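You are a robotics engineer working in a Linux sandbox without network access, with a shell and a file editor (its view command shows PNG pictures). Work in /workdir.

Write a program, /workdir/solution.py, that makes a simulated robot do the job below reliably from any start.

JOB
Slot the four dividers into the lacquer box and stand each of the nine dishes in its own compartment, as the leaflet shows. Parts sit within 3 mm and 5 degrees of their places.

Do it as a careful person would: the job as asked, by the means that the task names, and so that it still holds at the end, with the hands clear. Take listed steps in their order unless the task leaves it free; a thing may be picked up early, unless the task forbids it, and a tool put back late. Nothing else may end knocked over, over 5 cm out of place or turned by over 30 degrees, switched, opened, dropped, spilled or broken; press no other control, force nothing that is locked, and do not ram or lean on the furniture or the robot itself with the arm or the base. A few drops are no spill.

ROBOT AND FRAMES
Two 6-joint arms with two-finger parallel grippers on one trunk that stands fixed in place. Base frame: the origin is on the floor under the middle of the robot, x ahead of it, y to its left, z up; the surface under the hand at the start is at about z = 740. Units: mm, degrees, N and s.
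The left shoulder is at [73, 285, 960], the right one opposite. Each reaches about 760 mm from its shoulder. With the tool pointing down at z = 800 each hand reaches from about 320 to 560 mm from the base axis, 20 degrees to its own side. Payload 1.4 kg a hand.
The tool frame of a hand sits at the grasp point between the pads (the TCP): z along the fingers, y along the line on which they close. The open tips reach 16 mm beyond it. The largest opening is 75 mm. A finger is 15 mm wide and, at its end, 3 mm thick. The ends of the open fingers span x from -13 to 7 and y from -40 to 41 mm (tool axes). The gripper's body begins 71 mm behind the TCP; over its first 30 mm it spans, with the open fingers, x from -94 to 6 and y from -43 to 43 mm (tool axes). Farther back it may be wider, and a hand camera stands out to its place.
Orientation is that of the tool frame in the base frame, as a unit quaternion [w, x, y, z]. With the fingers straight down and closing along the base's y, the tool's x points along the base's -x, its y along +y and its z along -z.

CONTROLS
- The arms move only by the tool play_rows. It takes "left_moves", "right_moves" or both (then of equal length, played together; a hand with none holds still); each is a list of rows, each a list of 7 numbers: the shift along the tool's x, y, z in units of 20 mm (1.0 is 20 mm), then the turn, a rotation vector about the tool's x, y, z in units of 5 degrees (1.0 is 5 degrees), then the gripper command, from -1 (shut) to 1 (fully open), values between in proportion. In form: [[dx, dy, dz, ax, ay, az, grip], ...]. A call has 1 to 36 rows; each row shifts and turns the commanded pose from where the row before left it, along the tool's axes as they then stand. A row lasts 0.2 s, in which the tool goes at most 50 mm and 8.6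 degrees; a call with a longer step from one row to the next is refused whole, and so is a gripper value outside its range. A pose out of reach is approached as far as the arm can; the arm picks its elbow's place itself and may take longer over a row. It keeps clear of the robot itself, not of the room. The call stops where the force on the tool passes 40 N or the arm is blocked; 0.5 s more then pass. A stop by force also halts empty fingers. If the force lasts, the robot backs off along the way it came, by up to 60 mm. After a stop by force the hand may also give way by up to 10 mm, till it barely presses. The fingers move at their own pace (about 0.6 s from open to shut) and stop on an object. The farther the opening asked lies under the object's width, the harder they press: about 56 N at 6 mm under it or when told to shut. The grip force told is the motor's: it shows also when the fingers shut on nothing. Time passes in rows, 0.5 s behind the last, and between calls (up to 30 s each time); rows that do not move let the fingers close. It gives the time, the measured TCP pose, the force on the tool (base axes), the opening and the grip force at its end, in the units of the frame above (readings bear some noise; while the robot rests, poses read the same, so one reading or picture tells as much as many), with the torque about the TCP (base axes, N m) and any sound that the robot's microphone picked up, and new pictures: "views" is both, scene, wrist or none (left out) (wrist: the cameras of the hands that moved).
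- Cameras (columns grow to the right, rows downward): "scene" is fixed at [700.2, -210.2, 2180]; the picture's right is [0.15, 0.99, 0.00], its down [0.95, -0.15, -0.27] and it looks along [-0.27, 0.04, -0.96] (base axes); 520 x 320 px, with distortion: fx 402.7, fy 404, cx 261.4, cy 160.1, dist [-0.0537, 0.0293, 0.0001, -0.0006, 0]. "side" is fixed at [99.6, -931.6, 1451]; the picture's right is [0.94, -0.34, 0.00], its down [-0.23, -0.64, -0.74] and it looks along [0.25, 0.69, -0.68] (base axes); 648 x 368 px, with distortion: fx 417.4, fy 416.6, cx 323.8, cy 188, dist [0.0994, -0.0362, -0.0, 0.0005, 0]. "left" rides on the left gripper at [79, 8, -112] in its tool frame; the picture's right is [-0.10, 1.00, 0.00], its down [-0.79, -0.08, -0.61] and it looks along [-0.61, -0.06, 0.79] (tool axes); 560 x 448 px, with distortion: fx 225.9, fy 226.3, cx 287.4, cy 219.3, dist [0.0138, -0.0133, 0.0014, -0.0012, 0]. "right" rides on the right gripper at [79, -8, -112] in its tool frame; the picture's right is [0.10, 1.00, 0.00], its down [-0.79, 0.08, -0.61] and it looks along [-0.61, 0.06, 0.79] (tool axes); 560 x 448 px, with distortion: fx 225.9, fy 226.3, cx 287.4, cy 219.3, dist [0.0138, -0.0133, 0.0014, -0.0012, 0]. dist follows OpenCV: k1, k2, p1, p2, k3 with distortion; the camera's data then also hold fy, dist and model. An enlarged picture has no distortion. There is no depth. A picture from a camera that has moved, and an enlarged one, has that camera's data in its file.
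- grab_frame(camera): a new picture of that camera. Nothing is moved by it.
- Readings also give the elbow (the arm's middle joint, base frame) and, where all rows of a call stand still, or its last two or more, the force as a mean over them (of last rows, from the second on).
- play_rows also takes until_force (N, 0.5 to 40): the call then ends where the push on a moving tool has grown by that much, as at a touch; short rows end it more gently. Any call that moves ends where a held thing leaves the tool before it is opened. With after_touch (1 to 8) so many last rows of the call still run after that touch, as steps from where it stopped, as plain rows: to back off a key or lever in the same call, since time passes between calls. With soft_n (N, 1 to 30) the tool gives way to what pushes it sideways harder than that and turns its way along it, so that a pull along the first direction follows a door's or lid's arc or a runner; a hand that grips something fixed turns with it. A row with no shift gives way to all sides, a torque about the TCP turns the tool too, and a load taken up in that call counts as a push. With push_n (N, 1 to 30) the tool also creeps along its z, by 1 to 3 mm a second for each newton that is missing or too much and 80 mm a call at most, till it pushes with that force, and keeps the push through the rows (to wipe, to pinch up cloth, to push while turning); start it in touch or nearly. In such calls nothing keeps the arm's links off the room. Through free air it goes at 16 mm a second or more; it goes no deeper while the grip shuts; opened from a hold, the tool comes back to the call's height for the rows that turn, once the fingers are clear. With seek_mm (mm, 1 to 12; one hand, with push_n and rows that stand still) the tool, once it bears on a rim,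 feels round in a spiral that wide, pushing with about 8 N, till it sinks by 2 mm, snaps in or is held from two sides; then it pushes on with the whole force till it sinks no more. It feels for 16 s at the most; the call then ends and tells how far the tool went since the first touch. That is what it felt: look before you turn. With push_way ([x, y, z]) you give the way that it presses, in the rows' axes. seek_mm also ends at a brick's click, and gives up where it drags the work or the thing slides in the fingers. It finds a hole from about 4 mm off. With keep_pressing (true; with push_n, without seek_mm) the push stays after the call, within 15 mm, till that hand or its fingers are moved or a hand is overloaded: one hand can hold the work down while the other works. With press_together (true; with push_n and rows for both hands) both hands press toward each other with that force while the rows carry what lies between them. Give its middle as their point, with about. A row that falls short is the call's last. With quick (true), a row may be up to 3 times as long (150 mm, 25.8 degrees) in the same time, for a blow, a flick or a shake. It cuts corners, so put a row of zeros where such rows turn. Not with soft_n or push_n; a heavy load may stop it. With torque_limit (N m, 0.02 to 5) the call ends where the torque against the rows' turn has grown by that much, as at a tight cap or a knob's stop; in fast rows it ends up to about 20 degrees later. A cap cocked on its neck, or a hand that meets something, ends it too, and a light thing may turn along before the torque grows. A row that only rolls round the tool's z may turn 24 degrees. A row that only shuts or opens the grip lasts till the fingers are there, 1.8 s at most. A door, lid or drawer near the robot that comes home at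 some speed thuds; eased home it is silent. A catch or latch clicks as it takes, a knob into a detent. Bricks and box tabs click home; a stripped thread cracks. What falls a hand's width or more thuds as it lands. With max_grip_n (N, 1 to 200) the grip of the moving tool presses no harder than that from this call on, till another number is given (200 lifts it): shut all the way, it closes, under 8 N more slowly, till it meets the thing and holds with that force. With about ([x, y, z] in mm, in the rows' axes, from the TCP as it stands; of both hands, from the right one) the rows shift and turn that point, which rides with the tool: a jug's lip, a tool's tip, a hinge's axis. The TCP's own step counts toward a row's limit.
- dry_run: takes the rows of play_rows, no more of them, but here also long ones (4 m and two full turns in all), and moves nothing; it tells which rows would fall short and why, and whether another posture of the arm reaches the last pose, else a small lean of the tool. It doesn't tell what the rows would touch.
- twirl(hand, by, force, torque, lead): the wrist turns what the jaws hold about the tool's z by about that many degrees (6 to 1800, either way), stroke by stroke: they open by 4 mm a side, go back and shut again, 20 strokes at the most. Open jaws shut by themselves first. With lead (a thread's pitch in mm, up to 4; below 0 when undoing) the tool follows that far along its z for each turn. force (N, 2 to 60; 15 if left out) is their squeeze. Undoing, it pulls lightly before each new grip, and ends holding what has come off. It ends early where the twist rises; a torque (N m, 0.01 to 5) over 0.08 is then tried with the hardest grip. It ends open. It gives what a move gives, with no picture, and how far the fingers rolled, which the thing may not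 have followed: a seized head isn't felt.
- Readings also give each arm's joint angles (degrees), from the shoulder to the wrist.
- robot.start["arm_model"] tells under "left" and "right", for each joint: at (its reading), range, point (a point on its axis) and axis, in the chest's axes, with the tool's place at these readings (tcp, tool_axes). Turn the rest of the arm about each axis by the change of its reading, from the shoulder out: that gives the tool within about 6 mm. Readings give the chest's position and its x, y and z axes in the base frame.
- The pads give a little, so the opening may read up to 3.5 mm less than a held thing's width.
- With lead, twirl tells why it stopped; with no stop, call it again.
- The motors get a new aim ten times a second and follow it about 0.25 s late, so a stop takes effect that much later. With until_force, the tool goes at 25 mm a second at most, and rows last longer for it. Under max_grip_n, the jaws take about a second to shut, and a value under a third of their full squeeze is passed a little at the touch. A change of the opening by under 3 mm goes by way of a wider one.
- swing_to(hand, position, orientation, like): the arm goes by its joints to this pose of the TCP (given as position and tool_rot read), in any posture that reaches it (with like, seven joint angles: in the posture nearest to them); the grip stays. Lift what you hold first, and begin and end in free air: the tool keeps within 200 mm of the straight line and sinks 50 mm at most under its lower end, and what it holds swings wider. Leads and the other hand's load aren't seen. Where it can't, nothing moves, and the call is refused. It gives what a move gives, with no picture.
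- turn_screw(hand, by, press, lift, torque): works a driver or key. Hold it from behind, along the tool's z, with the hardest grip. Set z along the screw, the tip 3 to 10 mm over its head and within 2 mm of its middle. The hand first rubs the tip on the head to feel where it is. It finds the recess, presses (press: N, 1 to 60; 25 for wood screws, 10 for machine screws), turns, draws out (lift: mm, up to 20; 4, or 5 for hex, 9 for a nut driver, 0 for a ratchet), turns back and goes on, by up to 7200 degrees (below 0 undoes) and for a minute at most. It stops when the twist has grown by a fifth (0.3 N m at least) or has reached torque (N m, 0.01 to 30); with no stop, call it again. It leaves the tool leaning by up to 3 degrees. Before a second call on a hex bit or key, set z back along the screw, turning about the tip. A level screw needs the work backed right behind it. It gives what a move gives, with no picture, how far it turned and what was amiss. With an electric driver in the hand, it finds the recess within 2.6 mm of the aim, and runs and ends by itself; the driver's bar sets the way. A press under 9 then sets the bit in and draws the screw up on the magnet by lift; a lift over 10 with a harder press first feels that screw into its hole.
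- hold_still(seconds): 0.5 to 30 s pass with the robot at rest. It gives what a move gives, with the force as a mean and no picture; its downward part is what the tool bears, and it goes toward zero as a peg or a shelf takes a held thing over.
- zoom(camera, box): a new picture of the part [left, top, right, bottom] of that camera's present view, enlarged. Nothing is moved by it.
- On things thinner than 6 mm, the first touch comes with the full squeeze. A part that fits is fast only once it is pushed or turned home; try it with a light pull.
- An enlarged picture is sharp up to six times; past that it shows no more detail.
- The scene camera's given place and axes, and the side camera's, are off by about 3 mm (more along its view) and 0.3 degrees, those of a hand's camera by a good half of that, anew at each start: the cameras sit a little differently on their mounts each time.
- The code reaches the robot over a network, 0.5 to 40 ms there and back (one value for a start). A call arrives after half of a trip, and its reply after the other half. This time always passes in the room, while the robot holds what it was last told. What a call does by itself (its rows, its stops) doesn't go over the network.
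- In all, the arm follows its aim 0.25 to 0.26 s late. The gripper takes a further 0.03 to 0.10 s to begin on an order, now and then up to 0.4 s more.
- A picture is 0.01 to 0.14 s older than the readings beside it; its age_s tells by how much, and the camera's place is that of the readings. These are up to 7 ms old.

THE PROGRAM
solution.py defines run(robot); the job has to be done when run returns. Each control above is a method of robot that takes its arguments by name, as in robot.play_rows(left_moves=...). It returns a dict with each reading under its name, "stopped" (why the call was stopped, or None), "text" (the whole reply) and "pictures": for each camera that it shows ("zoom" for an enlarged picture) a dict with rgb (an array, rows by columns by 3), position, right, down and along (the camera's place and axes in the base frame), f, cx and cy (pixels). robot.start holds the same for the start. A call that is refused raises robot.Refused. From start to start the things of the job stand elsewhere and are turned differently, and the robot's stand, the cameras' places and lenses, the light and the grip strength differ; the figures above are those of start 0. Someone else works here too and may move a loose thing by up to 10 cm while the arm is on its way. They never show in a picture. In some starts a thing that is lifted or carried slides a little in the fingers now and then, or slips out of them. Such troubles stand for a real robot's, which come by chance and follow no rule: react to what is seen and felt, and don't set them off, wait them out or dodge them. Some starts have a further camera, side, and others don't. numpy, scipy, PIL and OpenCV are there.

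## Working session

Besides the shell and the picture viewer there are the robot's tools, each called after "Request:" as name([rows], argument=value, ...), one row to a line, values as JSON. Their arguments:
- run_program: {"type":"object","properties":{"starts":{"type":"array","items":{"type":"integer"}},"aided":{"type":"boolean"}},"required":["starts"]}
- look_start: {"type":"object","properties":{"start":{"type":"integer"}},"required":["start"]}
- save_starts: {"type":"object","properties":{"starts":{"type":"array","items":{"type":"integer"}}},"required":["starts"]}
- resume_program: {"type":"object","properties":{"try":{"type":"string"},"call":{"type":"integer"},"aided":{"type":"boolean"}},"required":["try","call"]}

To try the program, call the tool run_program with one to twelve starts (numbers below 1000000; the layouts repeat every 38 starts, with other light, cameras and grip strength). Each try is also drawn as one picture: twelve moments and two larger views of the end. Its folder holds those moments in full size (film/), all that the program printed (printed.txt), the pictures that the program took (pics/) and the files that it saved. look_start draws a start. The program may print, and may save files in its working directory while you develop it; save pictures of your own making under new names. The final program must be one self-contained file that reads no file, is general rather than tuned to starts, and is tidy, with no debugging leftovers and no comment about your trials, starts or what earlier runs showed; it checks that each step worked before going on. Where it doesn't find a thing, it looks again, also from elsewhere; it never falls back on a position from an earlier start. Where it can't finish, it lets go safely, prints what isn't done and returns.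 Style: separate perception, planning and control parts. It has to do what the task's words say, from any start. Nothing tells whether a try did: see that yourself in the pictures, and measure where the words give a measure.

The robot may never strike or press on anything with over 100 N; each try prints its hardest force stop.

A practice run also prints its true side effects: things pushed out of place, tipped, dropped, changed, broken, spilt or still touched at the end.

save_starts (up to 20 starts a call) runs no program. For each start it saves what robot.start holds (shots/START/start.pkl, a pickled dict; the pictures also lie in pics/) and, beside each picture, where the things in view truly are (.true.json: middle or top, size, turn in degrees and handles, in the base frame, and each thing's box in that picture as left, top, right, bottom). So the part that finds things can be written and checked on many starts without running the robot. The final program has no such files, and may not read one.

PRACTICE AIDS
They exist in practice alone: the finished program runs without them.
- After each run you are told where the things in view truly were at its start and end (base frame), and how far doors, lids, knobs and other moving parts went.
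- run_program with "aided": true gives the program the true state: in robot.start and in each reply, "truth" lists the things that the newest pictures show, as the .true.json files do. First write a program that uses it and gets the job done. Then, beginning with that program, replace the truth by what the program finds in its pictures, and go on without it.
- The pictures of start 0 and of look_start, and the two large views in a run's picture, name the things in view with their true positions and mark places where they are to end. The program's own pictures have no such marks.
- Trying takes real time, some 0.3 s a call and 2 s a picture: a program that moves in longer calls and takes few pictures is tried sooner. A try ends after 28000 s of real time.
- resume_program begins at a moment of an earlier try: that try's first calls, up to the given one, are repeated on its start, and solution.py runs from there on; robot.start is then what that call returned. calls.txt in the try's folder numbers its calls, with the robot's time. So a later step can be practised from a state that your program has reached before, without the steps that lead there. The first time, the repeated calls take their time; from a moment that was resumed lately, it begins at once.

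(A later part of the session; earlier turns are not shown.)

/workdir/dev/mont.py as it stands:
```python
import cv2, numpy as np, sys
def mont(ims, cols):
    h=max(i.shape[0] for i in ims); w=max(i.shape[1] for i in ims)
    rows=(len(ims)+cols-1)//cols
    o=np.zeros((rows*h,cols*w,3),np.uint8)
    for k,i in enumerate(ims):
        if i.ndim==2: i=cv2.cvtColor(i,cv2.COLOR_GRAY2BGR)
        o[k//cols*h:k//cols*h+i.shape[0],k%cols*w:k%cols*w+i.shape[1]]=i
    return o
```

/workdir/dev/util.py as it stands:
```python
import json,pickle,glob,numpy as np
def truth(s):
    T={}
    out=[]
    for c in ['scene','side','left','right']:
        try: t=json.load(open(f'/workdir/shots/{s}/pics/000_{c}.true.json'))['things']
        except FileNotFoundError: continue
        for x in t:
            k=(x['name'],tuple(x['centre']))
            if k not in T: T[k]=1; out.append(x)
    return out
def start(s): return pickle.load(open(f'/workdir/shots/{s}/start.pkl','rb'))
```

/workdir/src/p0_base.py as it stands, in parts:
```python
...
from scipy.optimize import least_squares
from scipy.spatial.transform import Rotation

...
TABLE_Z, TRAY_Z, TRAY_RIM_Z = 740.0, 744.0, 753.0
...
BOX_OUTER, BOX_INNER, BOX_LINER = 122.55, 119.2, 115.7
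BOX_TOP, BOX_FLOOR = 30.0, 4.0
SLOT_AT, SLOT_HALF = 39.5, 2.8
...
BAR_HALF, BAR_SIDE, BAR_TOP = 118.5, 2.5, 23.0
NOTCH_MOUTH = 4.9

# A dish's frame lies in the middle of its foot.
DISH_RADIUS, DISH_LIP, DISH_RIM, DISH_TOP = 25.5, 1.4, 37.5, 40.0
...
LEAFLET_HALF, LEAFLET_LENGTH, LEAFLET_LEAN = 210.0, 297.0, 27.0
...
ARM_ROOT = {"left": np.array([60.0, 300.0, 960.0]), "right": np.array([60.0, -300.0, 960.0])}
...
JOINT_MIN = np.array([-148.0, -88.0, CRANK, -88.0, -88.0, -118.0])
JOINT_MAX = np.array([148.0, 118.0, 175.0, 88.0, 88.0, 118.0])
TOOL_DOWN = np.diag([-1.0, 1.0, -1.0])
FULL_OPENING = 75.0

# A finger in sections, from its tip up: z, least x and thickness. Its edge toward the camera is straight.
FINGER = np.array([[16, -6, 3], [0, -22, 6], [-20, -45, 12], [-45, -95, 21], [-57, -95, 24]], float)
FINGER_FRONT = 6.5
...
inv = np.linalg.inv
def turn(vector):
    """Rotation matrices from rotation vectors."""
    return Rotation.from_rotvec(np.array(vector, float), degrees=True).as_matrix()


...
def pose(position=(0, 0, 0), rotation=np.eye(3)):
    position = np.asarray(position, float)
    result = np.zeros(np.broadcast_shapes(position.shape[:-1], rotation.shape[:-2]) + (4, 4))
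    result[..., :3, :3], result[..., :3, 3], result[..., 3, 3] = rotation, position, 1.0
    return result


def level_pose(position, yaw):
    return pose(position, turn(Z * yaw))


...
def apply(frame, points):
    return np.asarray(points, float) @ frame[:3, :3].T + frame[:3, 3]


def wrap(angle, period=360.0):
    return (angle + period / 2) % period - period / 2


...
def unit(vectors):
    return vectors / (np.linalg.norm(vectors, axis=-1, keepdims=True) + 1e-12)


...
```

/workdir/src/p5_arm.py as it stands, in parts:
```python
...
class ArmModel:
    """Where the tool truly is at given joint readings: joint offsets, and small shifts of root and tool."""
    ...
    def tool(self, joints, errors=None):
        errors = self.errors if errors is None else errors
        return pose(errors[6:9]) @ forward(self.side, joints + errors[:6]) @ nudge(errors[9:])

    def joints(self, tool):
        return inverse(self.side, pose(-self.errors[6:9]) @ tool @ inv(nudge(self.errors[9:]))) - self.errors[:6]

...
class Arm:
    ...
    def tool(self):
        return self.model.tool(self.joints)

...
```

View /workdir/dev/a.png

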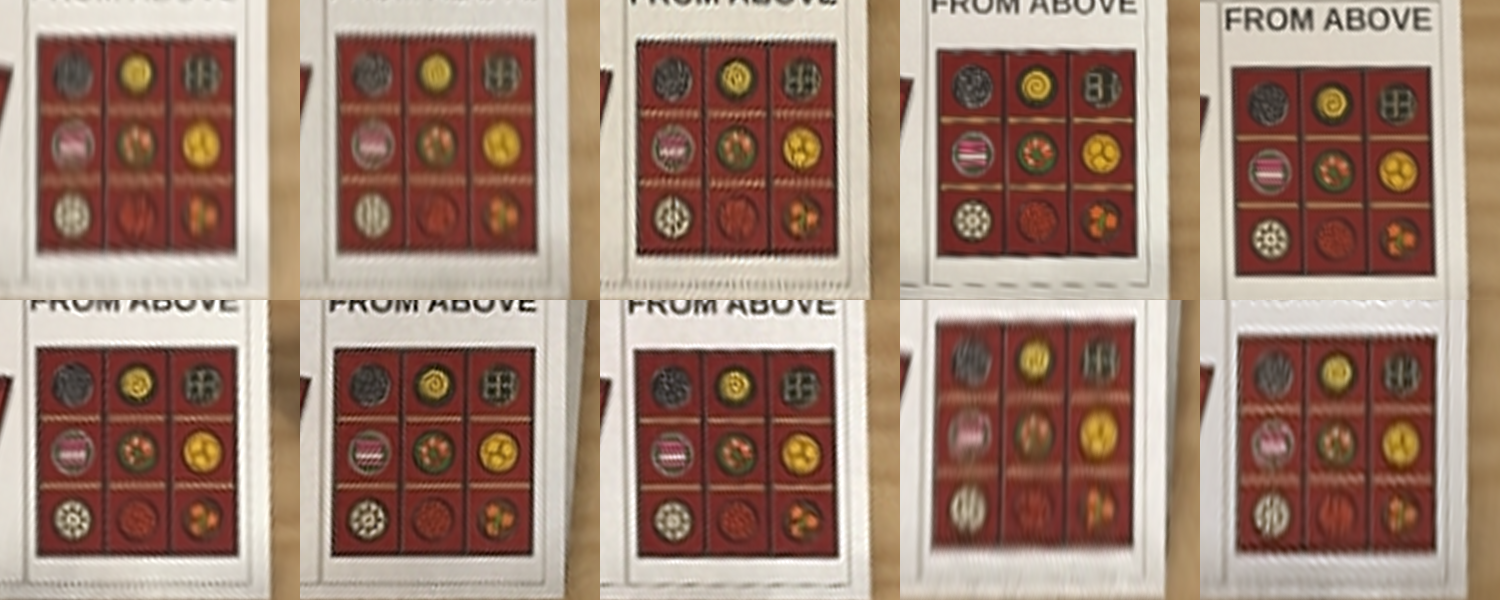

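```bash
cd /workdir && cat > src/p4_plan.py <<'E'


# ======================================================================================================
# Planning: what goes where, how to hold it, and by which way
# ======================================================================================================

# The leaflet's steps, in the box's frame: plain dividers across, black ones over them, then the dishes row by row.
SLOTS = ([("plain", level_pose((x, 0, BOX_FLOOR), 90)) for x in (SLOT_AT, -SLOT_AT)]
         + [("black", level_pose((0, y, BOX_FLOOR), 0)) for y in (-SLOT_AT, SLOT_AT)])
ROWS = (("black bean", "egg roll", "kelp roll"), ("fish cake", "prawn", "chestnut"),
        ("lotus root", "salmon roe", "carrot"))
CELLS = {name: pose((2 * SLOT_AT * (1 - row), 2 * SLOT_AT * (1 - column), BOX_FLOOR))
         for row, names in enumerate(ROWS) for column, name in enumerate(names)}

PARKED = {"left": np.array([95.0, -10, 115, 75, 0, 0]), "right": np.array([-100.0, -10, 115, 75, 0, 0])}
HALF_TURN = level_pose((0, 0, 0), 180)
BAR_OPENING, DISH_OPENING = 26.0, 63.0
BAR_SLOPE = 3.0                 # a divider goes in with the end under the camera lower by this angle


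@dataclass
class Layout:
    """Where the things are believed to be."""
    box: np.ndarray = None
    leaflet: np.ndarray = None
    racked: list = field(default_factory=list)      # loose dividers, as (kind, pose)
    filled: list = field(default_factory=list)      # dividers that are in, as (kind, pose in the box's frame)
    dishes: dict = field(default_factory=dict)

    def solids(self, without=()):
        base, wall = np.eye(4), ((BOX_LINER, -BOX_OUTER, 0), (BOX_OUTER, BOX_OUTER, BOX_TOP))
        bar = ((-BAR_HALF, -BAR_SIDE, 0), (BAR_HALF, BAR_SIDE, BAR_TOP))
        solids = [Solid(base, (-2000, -2000, 0), (2000, 2000, TRAY_Z)), Solid(base, *ARM_PLATE)]
        solids += [Solid(self.box @ level_pose((0, 0, 0), 90 * quarter), *wall) for quarter in range(4)]
        solids += [Solid(self.box @ frame, *bar) for _, frame in self.filled]
        for _, frame in self.racked:
            solids += [Solid(frame, *bar), Solid(frame, *BAR_CLIP), Solid(frame @ HALF_TURN, *BAR_CLIP)]
        solids += [Solid(frame, (0, 0, 0), (0, 0, DISH_TOP), DISH_RADIUS)
                   for name, frame in self.dishes.items() if name not in without]
        if self.leaflet is not None:
            sheet = self.leaflet @ pose(rotation=turn(Y * LEAFLET_LEAN))
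            solids.append(Solid(sheet, (-3, -LEAFLET_HALF - 3, 0), (15, LEAFLET_HALF + 3, LEAFLET_LENGTH + 10)))
        return solids


@dataclass
class Solid:
    """A cuboid between two corners, widened sideways by a radius."""
    frame: np.ndarray
    low: tuple
    high: tuple
    radius: float = 0.0

    def distance(self, points):
        local = (points - self.frame[:3, 3]) @ self.frame[:3, :3]
        x, y, up = np.moveaxis(np.maximum(self.low - local, local - self.high), -1, 0)
        out = np.hypot(np.maximum(x, 0), np.maximum(y, 0)) + np.minimum(np.maximum(x, y), 0) - self.radius
        return np.hypot(np.maximum(out, 0), np.maximum(up, 0)) + np.minimum(np.maximum(out, up), 0)


@dataclass
class Grasp:
    tool: np.ndarray        # the tool's pose in the part's frame
    cost: float
    firm: bool = True       # good enough to put a dish into its compartment


@dataclass
class Station:
    """How a hand stands at one end of a move."""
    spin: np.ndarray        # the turn about the part's upright axis, as a pose
    way: np.ndarray         # the shift by which it comes and leaves


@dataclass
class Move:
    side: str
    grasp: Grasp
    pick: Station
    put: Station
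    target: np.ndarray
    cost: float


def hand_pose(point, yaw=0.0, lean=0.0, bank=0.0, pad=(0, 0, 0)):
    """The tool's pose that brings the place pad on the fingers to point. A positive lean lowers the camera."""
    rotation = turn(Z * yaw) @ turn(X * bank) @ turn(-Y * lean) @ TOOL_DOWN
    return pose(point - rotation @ np.asarray(pad, float), rotation)


def hand_balls(side, opening):
    """The hand as balls (x, y, z, radius) in the tool's frame, a small margin included."""
    balls = [(82, 8 if side == "left" else -8, -116, 20), (55, 0, -117, 12), (28, 0, -117, 12),
             (-44, -20, -72, 36), (-44, 20, -72, 36), (-44, 0, -120, 38), (-44, 0, -166, 42)]
    balls += [(x, y, z, 5) for x in (-94, -44, 6) for y in (-43, 0, 43) for z in (-62, -100)]
    for z in (16, 8, 0, -10, -20, -32, -45, -57):
        back, thickness = (np.interp(-z, -FINGER[:, 0], FINGER[:, k]) for k in (1, 2))
        balls += [(x, sign * (opening / 2 + y), z, 1.5 - z / 25) for sign in (-1, 1)
                  for x, y in ((back, 0), (back, thickness), ((back + FINGER_FRONT) / 2, thickness),
                               (FINGER_FRONT, thickness), (FINGER_FRONT, 0))]
    return np.array(balls, float)


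def clearance(tools, balls, solids):
    """The least gap between the balls and the solids, for each tool pose."""
    centres = np.einsum("nij,bj->nbi", tools[:, :3, :3], balls[:, :3]) + tools[:, None, :3, 3]
    gaps = np.full(len(tools), 50.0)
    for solid in solids:
        near = solid.distance(tools[:, :3, 3]) < 230
        gaps[near] = np.minimum(gaps[near], (solid.distance(centres[near]) - balls[:, 3]).min(1))
    return gaps


def strain(joints):
    """How awkward postures are; infinite for those that the arm cannot hold steadily."""
    _, _, elbow, pitch, sideways, roll = np.moveaxis(np.abs(joints), -1, 0)
    excess = np.stack([(58 - elbow) / 14, (elbow - 135) / 15, (pitch - 78) / 6, sideways / 35, (roll - 90) / 20])
    possible = (joints > JOINT_MIN + [3, 3, 12, 2, 3, 3]).all(-1) & (joints < JOINT_MAX - 2).all(-1)
    return np.where(possible, (np.maximum(excess, 0) ** 2).sum(0), np.inf)


def stations(model, place, grasps, yaws, ways, balls, solids):
    """For each grasp, the cost of holding a part at this place, and the best way to stand there."""
    spins = pose(rotation=turn(np.outer(yaws, Z)))
    tools = place @ spins @ np.array([grasp.tool for grasp in grasps])[:, None]

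    def add_cost(cost, shift, weight):
        open_ = np.isfinite(cost)
        if open_.any():
            cost[open_] += weight * strain(model.joints(pose(shift) @ tools[open_]))
            open_ = np.isfinite(cost)
            gaps = clearance(pose(shift) @ tools[open_], balls, solids)
            cost[open_] += np.where(gaps < 0, np.inf, 2 * weight * np.exp(-np.abs(gaps) / 4))
        return cost

    there = add_cost(np.zeros(tools.shape[:2]), np.zeros(3), 1.0)
    costs, chosen = np.full(len(grasps), np.inf), [None] * len(grasps)
    for rank, way in enumerate(ways):
        total = np.where(np.isinf(costs)[:, None], there + 3 * rank, np.inf)
        total = add_cost(add_cost(total, way, 0.2), way / 2, 0.1)
        for index in np.flatnonzero(np.isfinite(total).any(1)):
            costs[index], chosen[index] = total[index].min(), Station(spins[total[index].argmin()], way)
    return costs, chosen


def entry_pose(depth, gap, slope=BAR_SLOPE):
    """A divider on its way in, in its slot's frame: its low corner is depth under the rim and gap from the wall."""
    return pose((gap - BOX_INNER, 0, BOX_TOP - BOX_FLOOR - depth), turn(-Y * slope)) @ pose(X * BAR_HALF)


# A divider is held near one end, so that the camera looks straight down on that end and its slot.
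BAR_GRASPS = [Grasp(hand_pose((-offset, 0, height), lean=lean, pad=8 * Z),
                    ((lean + 5) / 22) ** 2 + ((offset - 55) / 25) ** 2 + (height - 17) / 4)
              for lean in range(-15, 46, 5) for offset in (55, 62, 69, 78, 90, 106) for height in (17, 22)]

# A dish is held across its middle. Fingertips alone draw a far one nearer, and a banked hand reaches under the plate.
DISH_GRASPS = ([Grasp(hand_pose(26 * Z, lean=lean, pad=8 * Z), (lean / 28) ** 2) for lean in range(-25, 56, 5)]
               + [Grasp(hand_pose((-short, 0, 30), lean=lean, pad=(-6, 0, 16)), 7 + (short + 5) ** 2 / 12, False)
                  for lean in (48, 52, 55, 57, 59) for short in (-5, 0, 4, 8, 12)]
               + [Grasp(hand_pose(height * Z, lean=lean, bank=bank, pad=8 * Z), (bank / 8) ** 2 + height / 8, False)
                  for lean in (-30, -20, -10) for bank in (-24, -12, 0, 12, 24) for height in (26, 35)])
DISH_WAYS = (50 * Z, 50 * Z - 12 * X, 36 * Z + 36 * X)


def plan_bar(models, layout, bar, slot):
    """The best way to bring a standing divider into its slot, or None."""
    solids, moves = layout.solids(), []
    for side, model in models.items():
        stand = partial(stations, model, grasps=BAR_GRASPS, yaws=(0, 180), solids=solids)
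        pick_costs, picks = stand(bar, ways=[45 * Z, 45 * Z - 12 * X], balls=hand_balls(side, BAR_OPENING))
        put_costs, puts = stand(layout.box @ slot, ways=[42 * Z], balls=hand_balls(side, 14))
        moves += [Move(side, grasp, pick, put, slot, grasp.cost + 0.5 * pick_cost + put_cost)
                  for grasp, pick, put, pick_cost, put_cost in zip(BAR_GRASPS, picks, puts, pick_costs, put_costs)
                  if pick and put]
    return min(moves, key=lambda move: move.cost, default=None)


def plan_dish(models, layout, name, goals, rests, without=()):
    """The cheapest chain of moves that brings a dish to one of the goals by way of resting places, or None."""
    solids, places = layout.solids((name, *without)), [layout.dishes[name], *goals, *rests]
    holding = np.array([grasp.cost for grasp in DISH_GRASPS])
    loose = np.array([not grasp.firm for grasp in DISH_GRASPS])
    points = np.array([place[:3, 3] for place in places])
    lengths = np.linalg.norm(points[:, None] - points, axis=-1)[..., None]
    in_box = np.abs(apply(inv(layout.box), points)[:, :2]).max(1) < BOX_OUTER
    effort = 5 + holding + lengths * np.where(loose, 0.04, 0.002) + np.where(in_box[:, None] & loose, np.inf, 0)
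    sides, steps, stands = list(models), [], []
    for side in sides:
        found = [stations(models[side], pose(point), DISH_GRASPS, range(-150, 151, 10), DISH_WAYS,
                          hand_balls(side, DISH_OPENING), solids) for point in points]
        costs = np.array([cost for cost, _ in found])
        steps.append(0.6 * costs[:, None] + costs + effort)
        stands.append([chosen for _, chosen in found])
    steps = np.stack(steps, 2)
    totals, before = dijkstra(steps.min((2, 3)), indices=0, return_predecessors=True)
    end, chain = 1 + np.argmin(totals[1:1 + len(goals)]), []
    while before[end] >= 0:
        start = before[end]
        hand, index = np.unravel_index(steps[start, end].argmin(), steps.shape[2:])
        chain.insert(0, Move(sides[hand], DISH_GRASPS[index], stands[hand][start][index], stands[hand][end][index],
                             places[end], totals[end] - totals[start]))
        end = start
    return chain or None
E
python3 - <<'E'
s=open('/workdir/src/p0_base.py').read()
s=s.replace("from scipy.spatial","from scipy.sparse.csgraph import dijkstra\nfrom scipy.spatial")
s=s.replace("NOTCH_MOUTH = 4.9\n","NOTCH_MOUTH = 4.9\nBAR_CLIP = ((78, -7, 0), (100, 7, 9))       # the tray holds each end in such a clip\n")
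s=s.replace("FULL_OPENING = 75.0\n","FULL_OPENING = 75.0\nARM_PLATE = ((-65, -420, 833), (165, 420, 893))\n")
open('/workdir/src/p0_base.py','w').write(s)
E
cd dev; cat > t9.py <<'E'
from lib import *
LEAF={0:(602.6,-77,-1),15:(555.6,-28,-2),12:(701.7,29,0),17:(700,55.5,0),22:(763.7,24.7,3.4),24:(701,-95,0),28:(650,-46.5,0),34:(704.5,-62,2.6),6:(649,-30.5,0),7:(647,18,-1),32:(750,55,0)}
def true_layout(s):
    T=util.truth(s); g=lambda n:[t for t in T if t['name'].endswith(n)]; b=g('box')[0]
    L=Layout(level_pose(b['centre'][:2]+[740],wrap(b['yaw'],90)))
    l=LEAF.get(s) or (g('serving tray')[0]['centre'][0]+185,g('serving tray')[0]['centre'][1]+280,0); L.leaflet=level_pose((l[0],l[1],740),l[2])
    L.racked=[(t['name'][:5],level_pose(t['centre'][:2]+[744],t['yaw'])) for t in g('divider')]
    L.dishes={t['name'][:-5]:pose(t['centre'][:2]+[t['centre'][2]-20]) for t in g('dish')}
    return L
M={s:ArmModel(s) for s in('left','right')}
if __name__=='__main__':
  for s in map(int,sys.argv[1:]) if sys.argv[1:] else range(38):
    L=true_layout(s); out=[]; t0=time.time()
    for kind,slot in SLOTS:
        c=[(plan_bar(M,L,P,slot),i) for i,(k,P) in enumerate(L.racked) if k==kind]; ok=[x for x in c if x[0]]
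        if ok:
            m,i=min(ok,key=lambda x:x[0].cost); q=M[m.side].joints(L.box@slot@m.put.spin@m.grasp.tool)
            out.append('%s%.0f(l%d o%d e%d)'%(m.side[0],m.cost,round(np.degrees(np.arcsin(m.grasp.tool[0,2]))),-apply(m.grasp.tool,8*Z)[0],q[2]) if m.cost>4 else '.')
        else: i=c[0][1]; out.append('NOBAR')
        L.racked.pop(i); L.filled.append((kind,slot))
    for n,cell in CELLS.items():
        ch=plan_dish(M,L,n,[L.box@cell],[])
        if not ch or ch[0].cost>14:
            p=L.dishes[n][:3,3]; u=unit((p-ARM_ROOT['right'])*[1,1,0])
            rests=[pose(p+u*d) for d in(-140,-100,-70,-40,40,70,100)]+[pose((x,y,742)) for x in (400,480,560) for y in(-450,-370,-290,-210)]
            S=L.solids((n,))[1:]; rests=[r for r in rests if min(o.distance(r[:3,3]+Z*15) for o in S)>36]+[L.box@c for k,c in CELLS.items() if k!=n and np.linalg.norm(L.dishes[k][:3,3]-(L.box@c)[:3,3])>10]
            ch=plan_dish(M,L,n,[L.box@cell],rests)
        out.append('NO:'+n if not ch else '.' if len(ch)==1 and ch[0].cost<11 else n[:4]+':'+'>'.join('%s%.0f(l%d%s)'%(m.side[0],m.cost,round(np.degrees(np.arcsin(m.grasp.tool[0,2]))),'' if m.grasp.firm else ' c%.0f'%m.grasp.cost) for m in ch))
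        L.dishes[n]=L.box@cell
    print(s,'%.0fs'%(time.time()-t0),' '.join(out),flush=True)
E
python3 t9.py
```

```text
0 10s . . . . . . . . . . . . .
1 14s . . . . . . . . . . . salm:r14(l45) .
2 7s . . . . . . . . . ches:r12(l55) . . .
3 12s . . . . . egg :r15(l50) . . . . . . .
4 9s . . . . . . . . . . . . .
5 8s . . . . . . . . . . . . .
6 13s . . . . . . . . . . . . carr:r22(l57 c7)>r8(l30)
7 14s . . . . . egg :r29(l57 c14)>r8(l30) . . . . . . .
8 9s . . . . . . . . . . . . .
9 14s . . . . . . kelp:r20(l57 c7)>r9(l35) . . . . . .
10 13s . . . . . . kelp:r12(l55)>r7(l15) . . . . . .
11 10s . . . . . . . . . . . . .
12 15s . . . . . . . NO:fish cake . . . . .
13 9s . . . . . . . . . . . . .
14 9s . . . . . . . . . . . . .
15 15s . . . . . . . . . ches:r7(l-25)>r6(l5) . . .
16 9s . . . . . . . . . . . . .
17 7s . . . . . . . . . . . . .
18 9s . . . . . . . . . . . . .
19 7s . . . . . . . . . . . . .
20 7s . . . . . . . . . . . . .
21 9s . . . . . . . . . . . . .
22 5s l8(l40 o62 e43) . . . blac:r11(l50) . . . . . . . .
23 13s . . . . . . . . . . lotu:r6(l-20)>r7(l5) . .
24 15s l5(l30 o62 e49) . . . . egg :r23(l57 c9)>r9(l40) . . . . lotu:r17(l55) . .
25 8s . . . . . . . . . . . . .
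26 8s . . . . . . . . . . . . .
27 8s . . . . . . . . . . . . .
28 14s . . . . blac:r46(l57 c31)>r8(l30) . . . . . . . .
29 9s . . . . . . . . . . . . .
30 8s . . . . . . . . . . . . .
31 8s . . . . . . . . . . . . .
32 5s . . . . blac:r13(l50) . . . . . . . .
33 7s . . . . . . . . . . . . .
34 9s . . . . . . . fish:r22(l57 c9)>r10(l45) . ches:r11(l45) . . .
35 9s . . . . . . . . . . . . .
36 12s . . . . . . . fish:r16(l50) . . . . .
37 9s . . . . . . . . . . . salm:r11(l45) .
```

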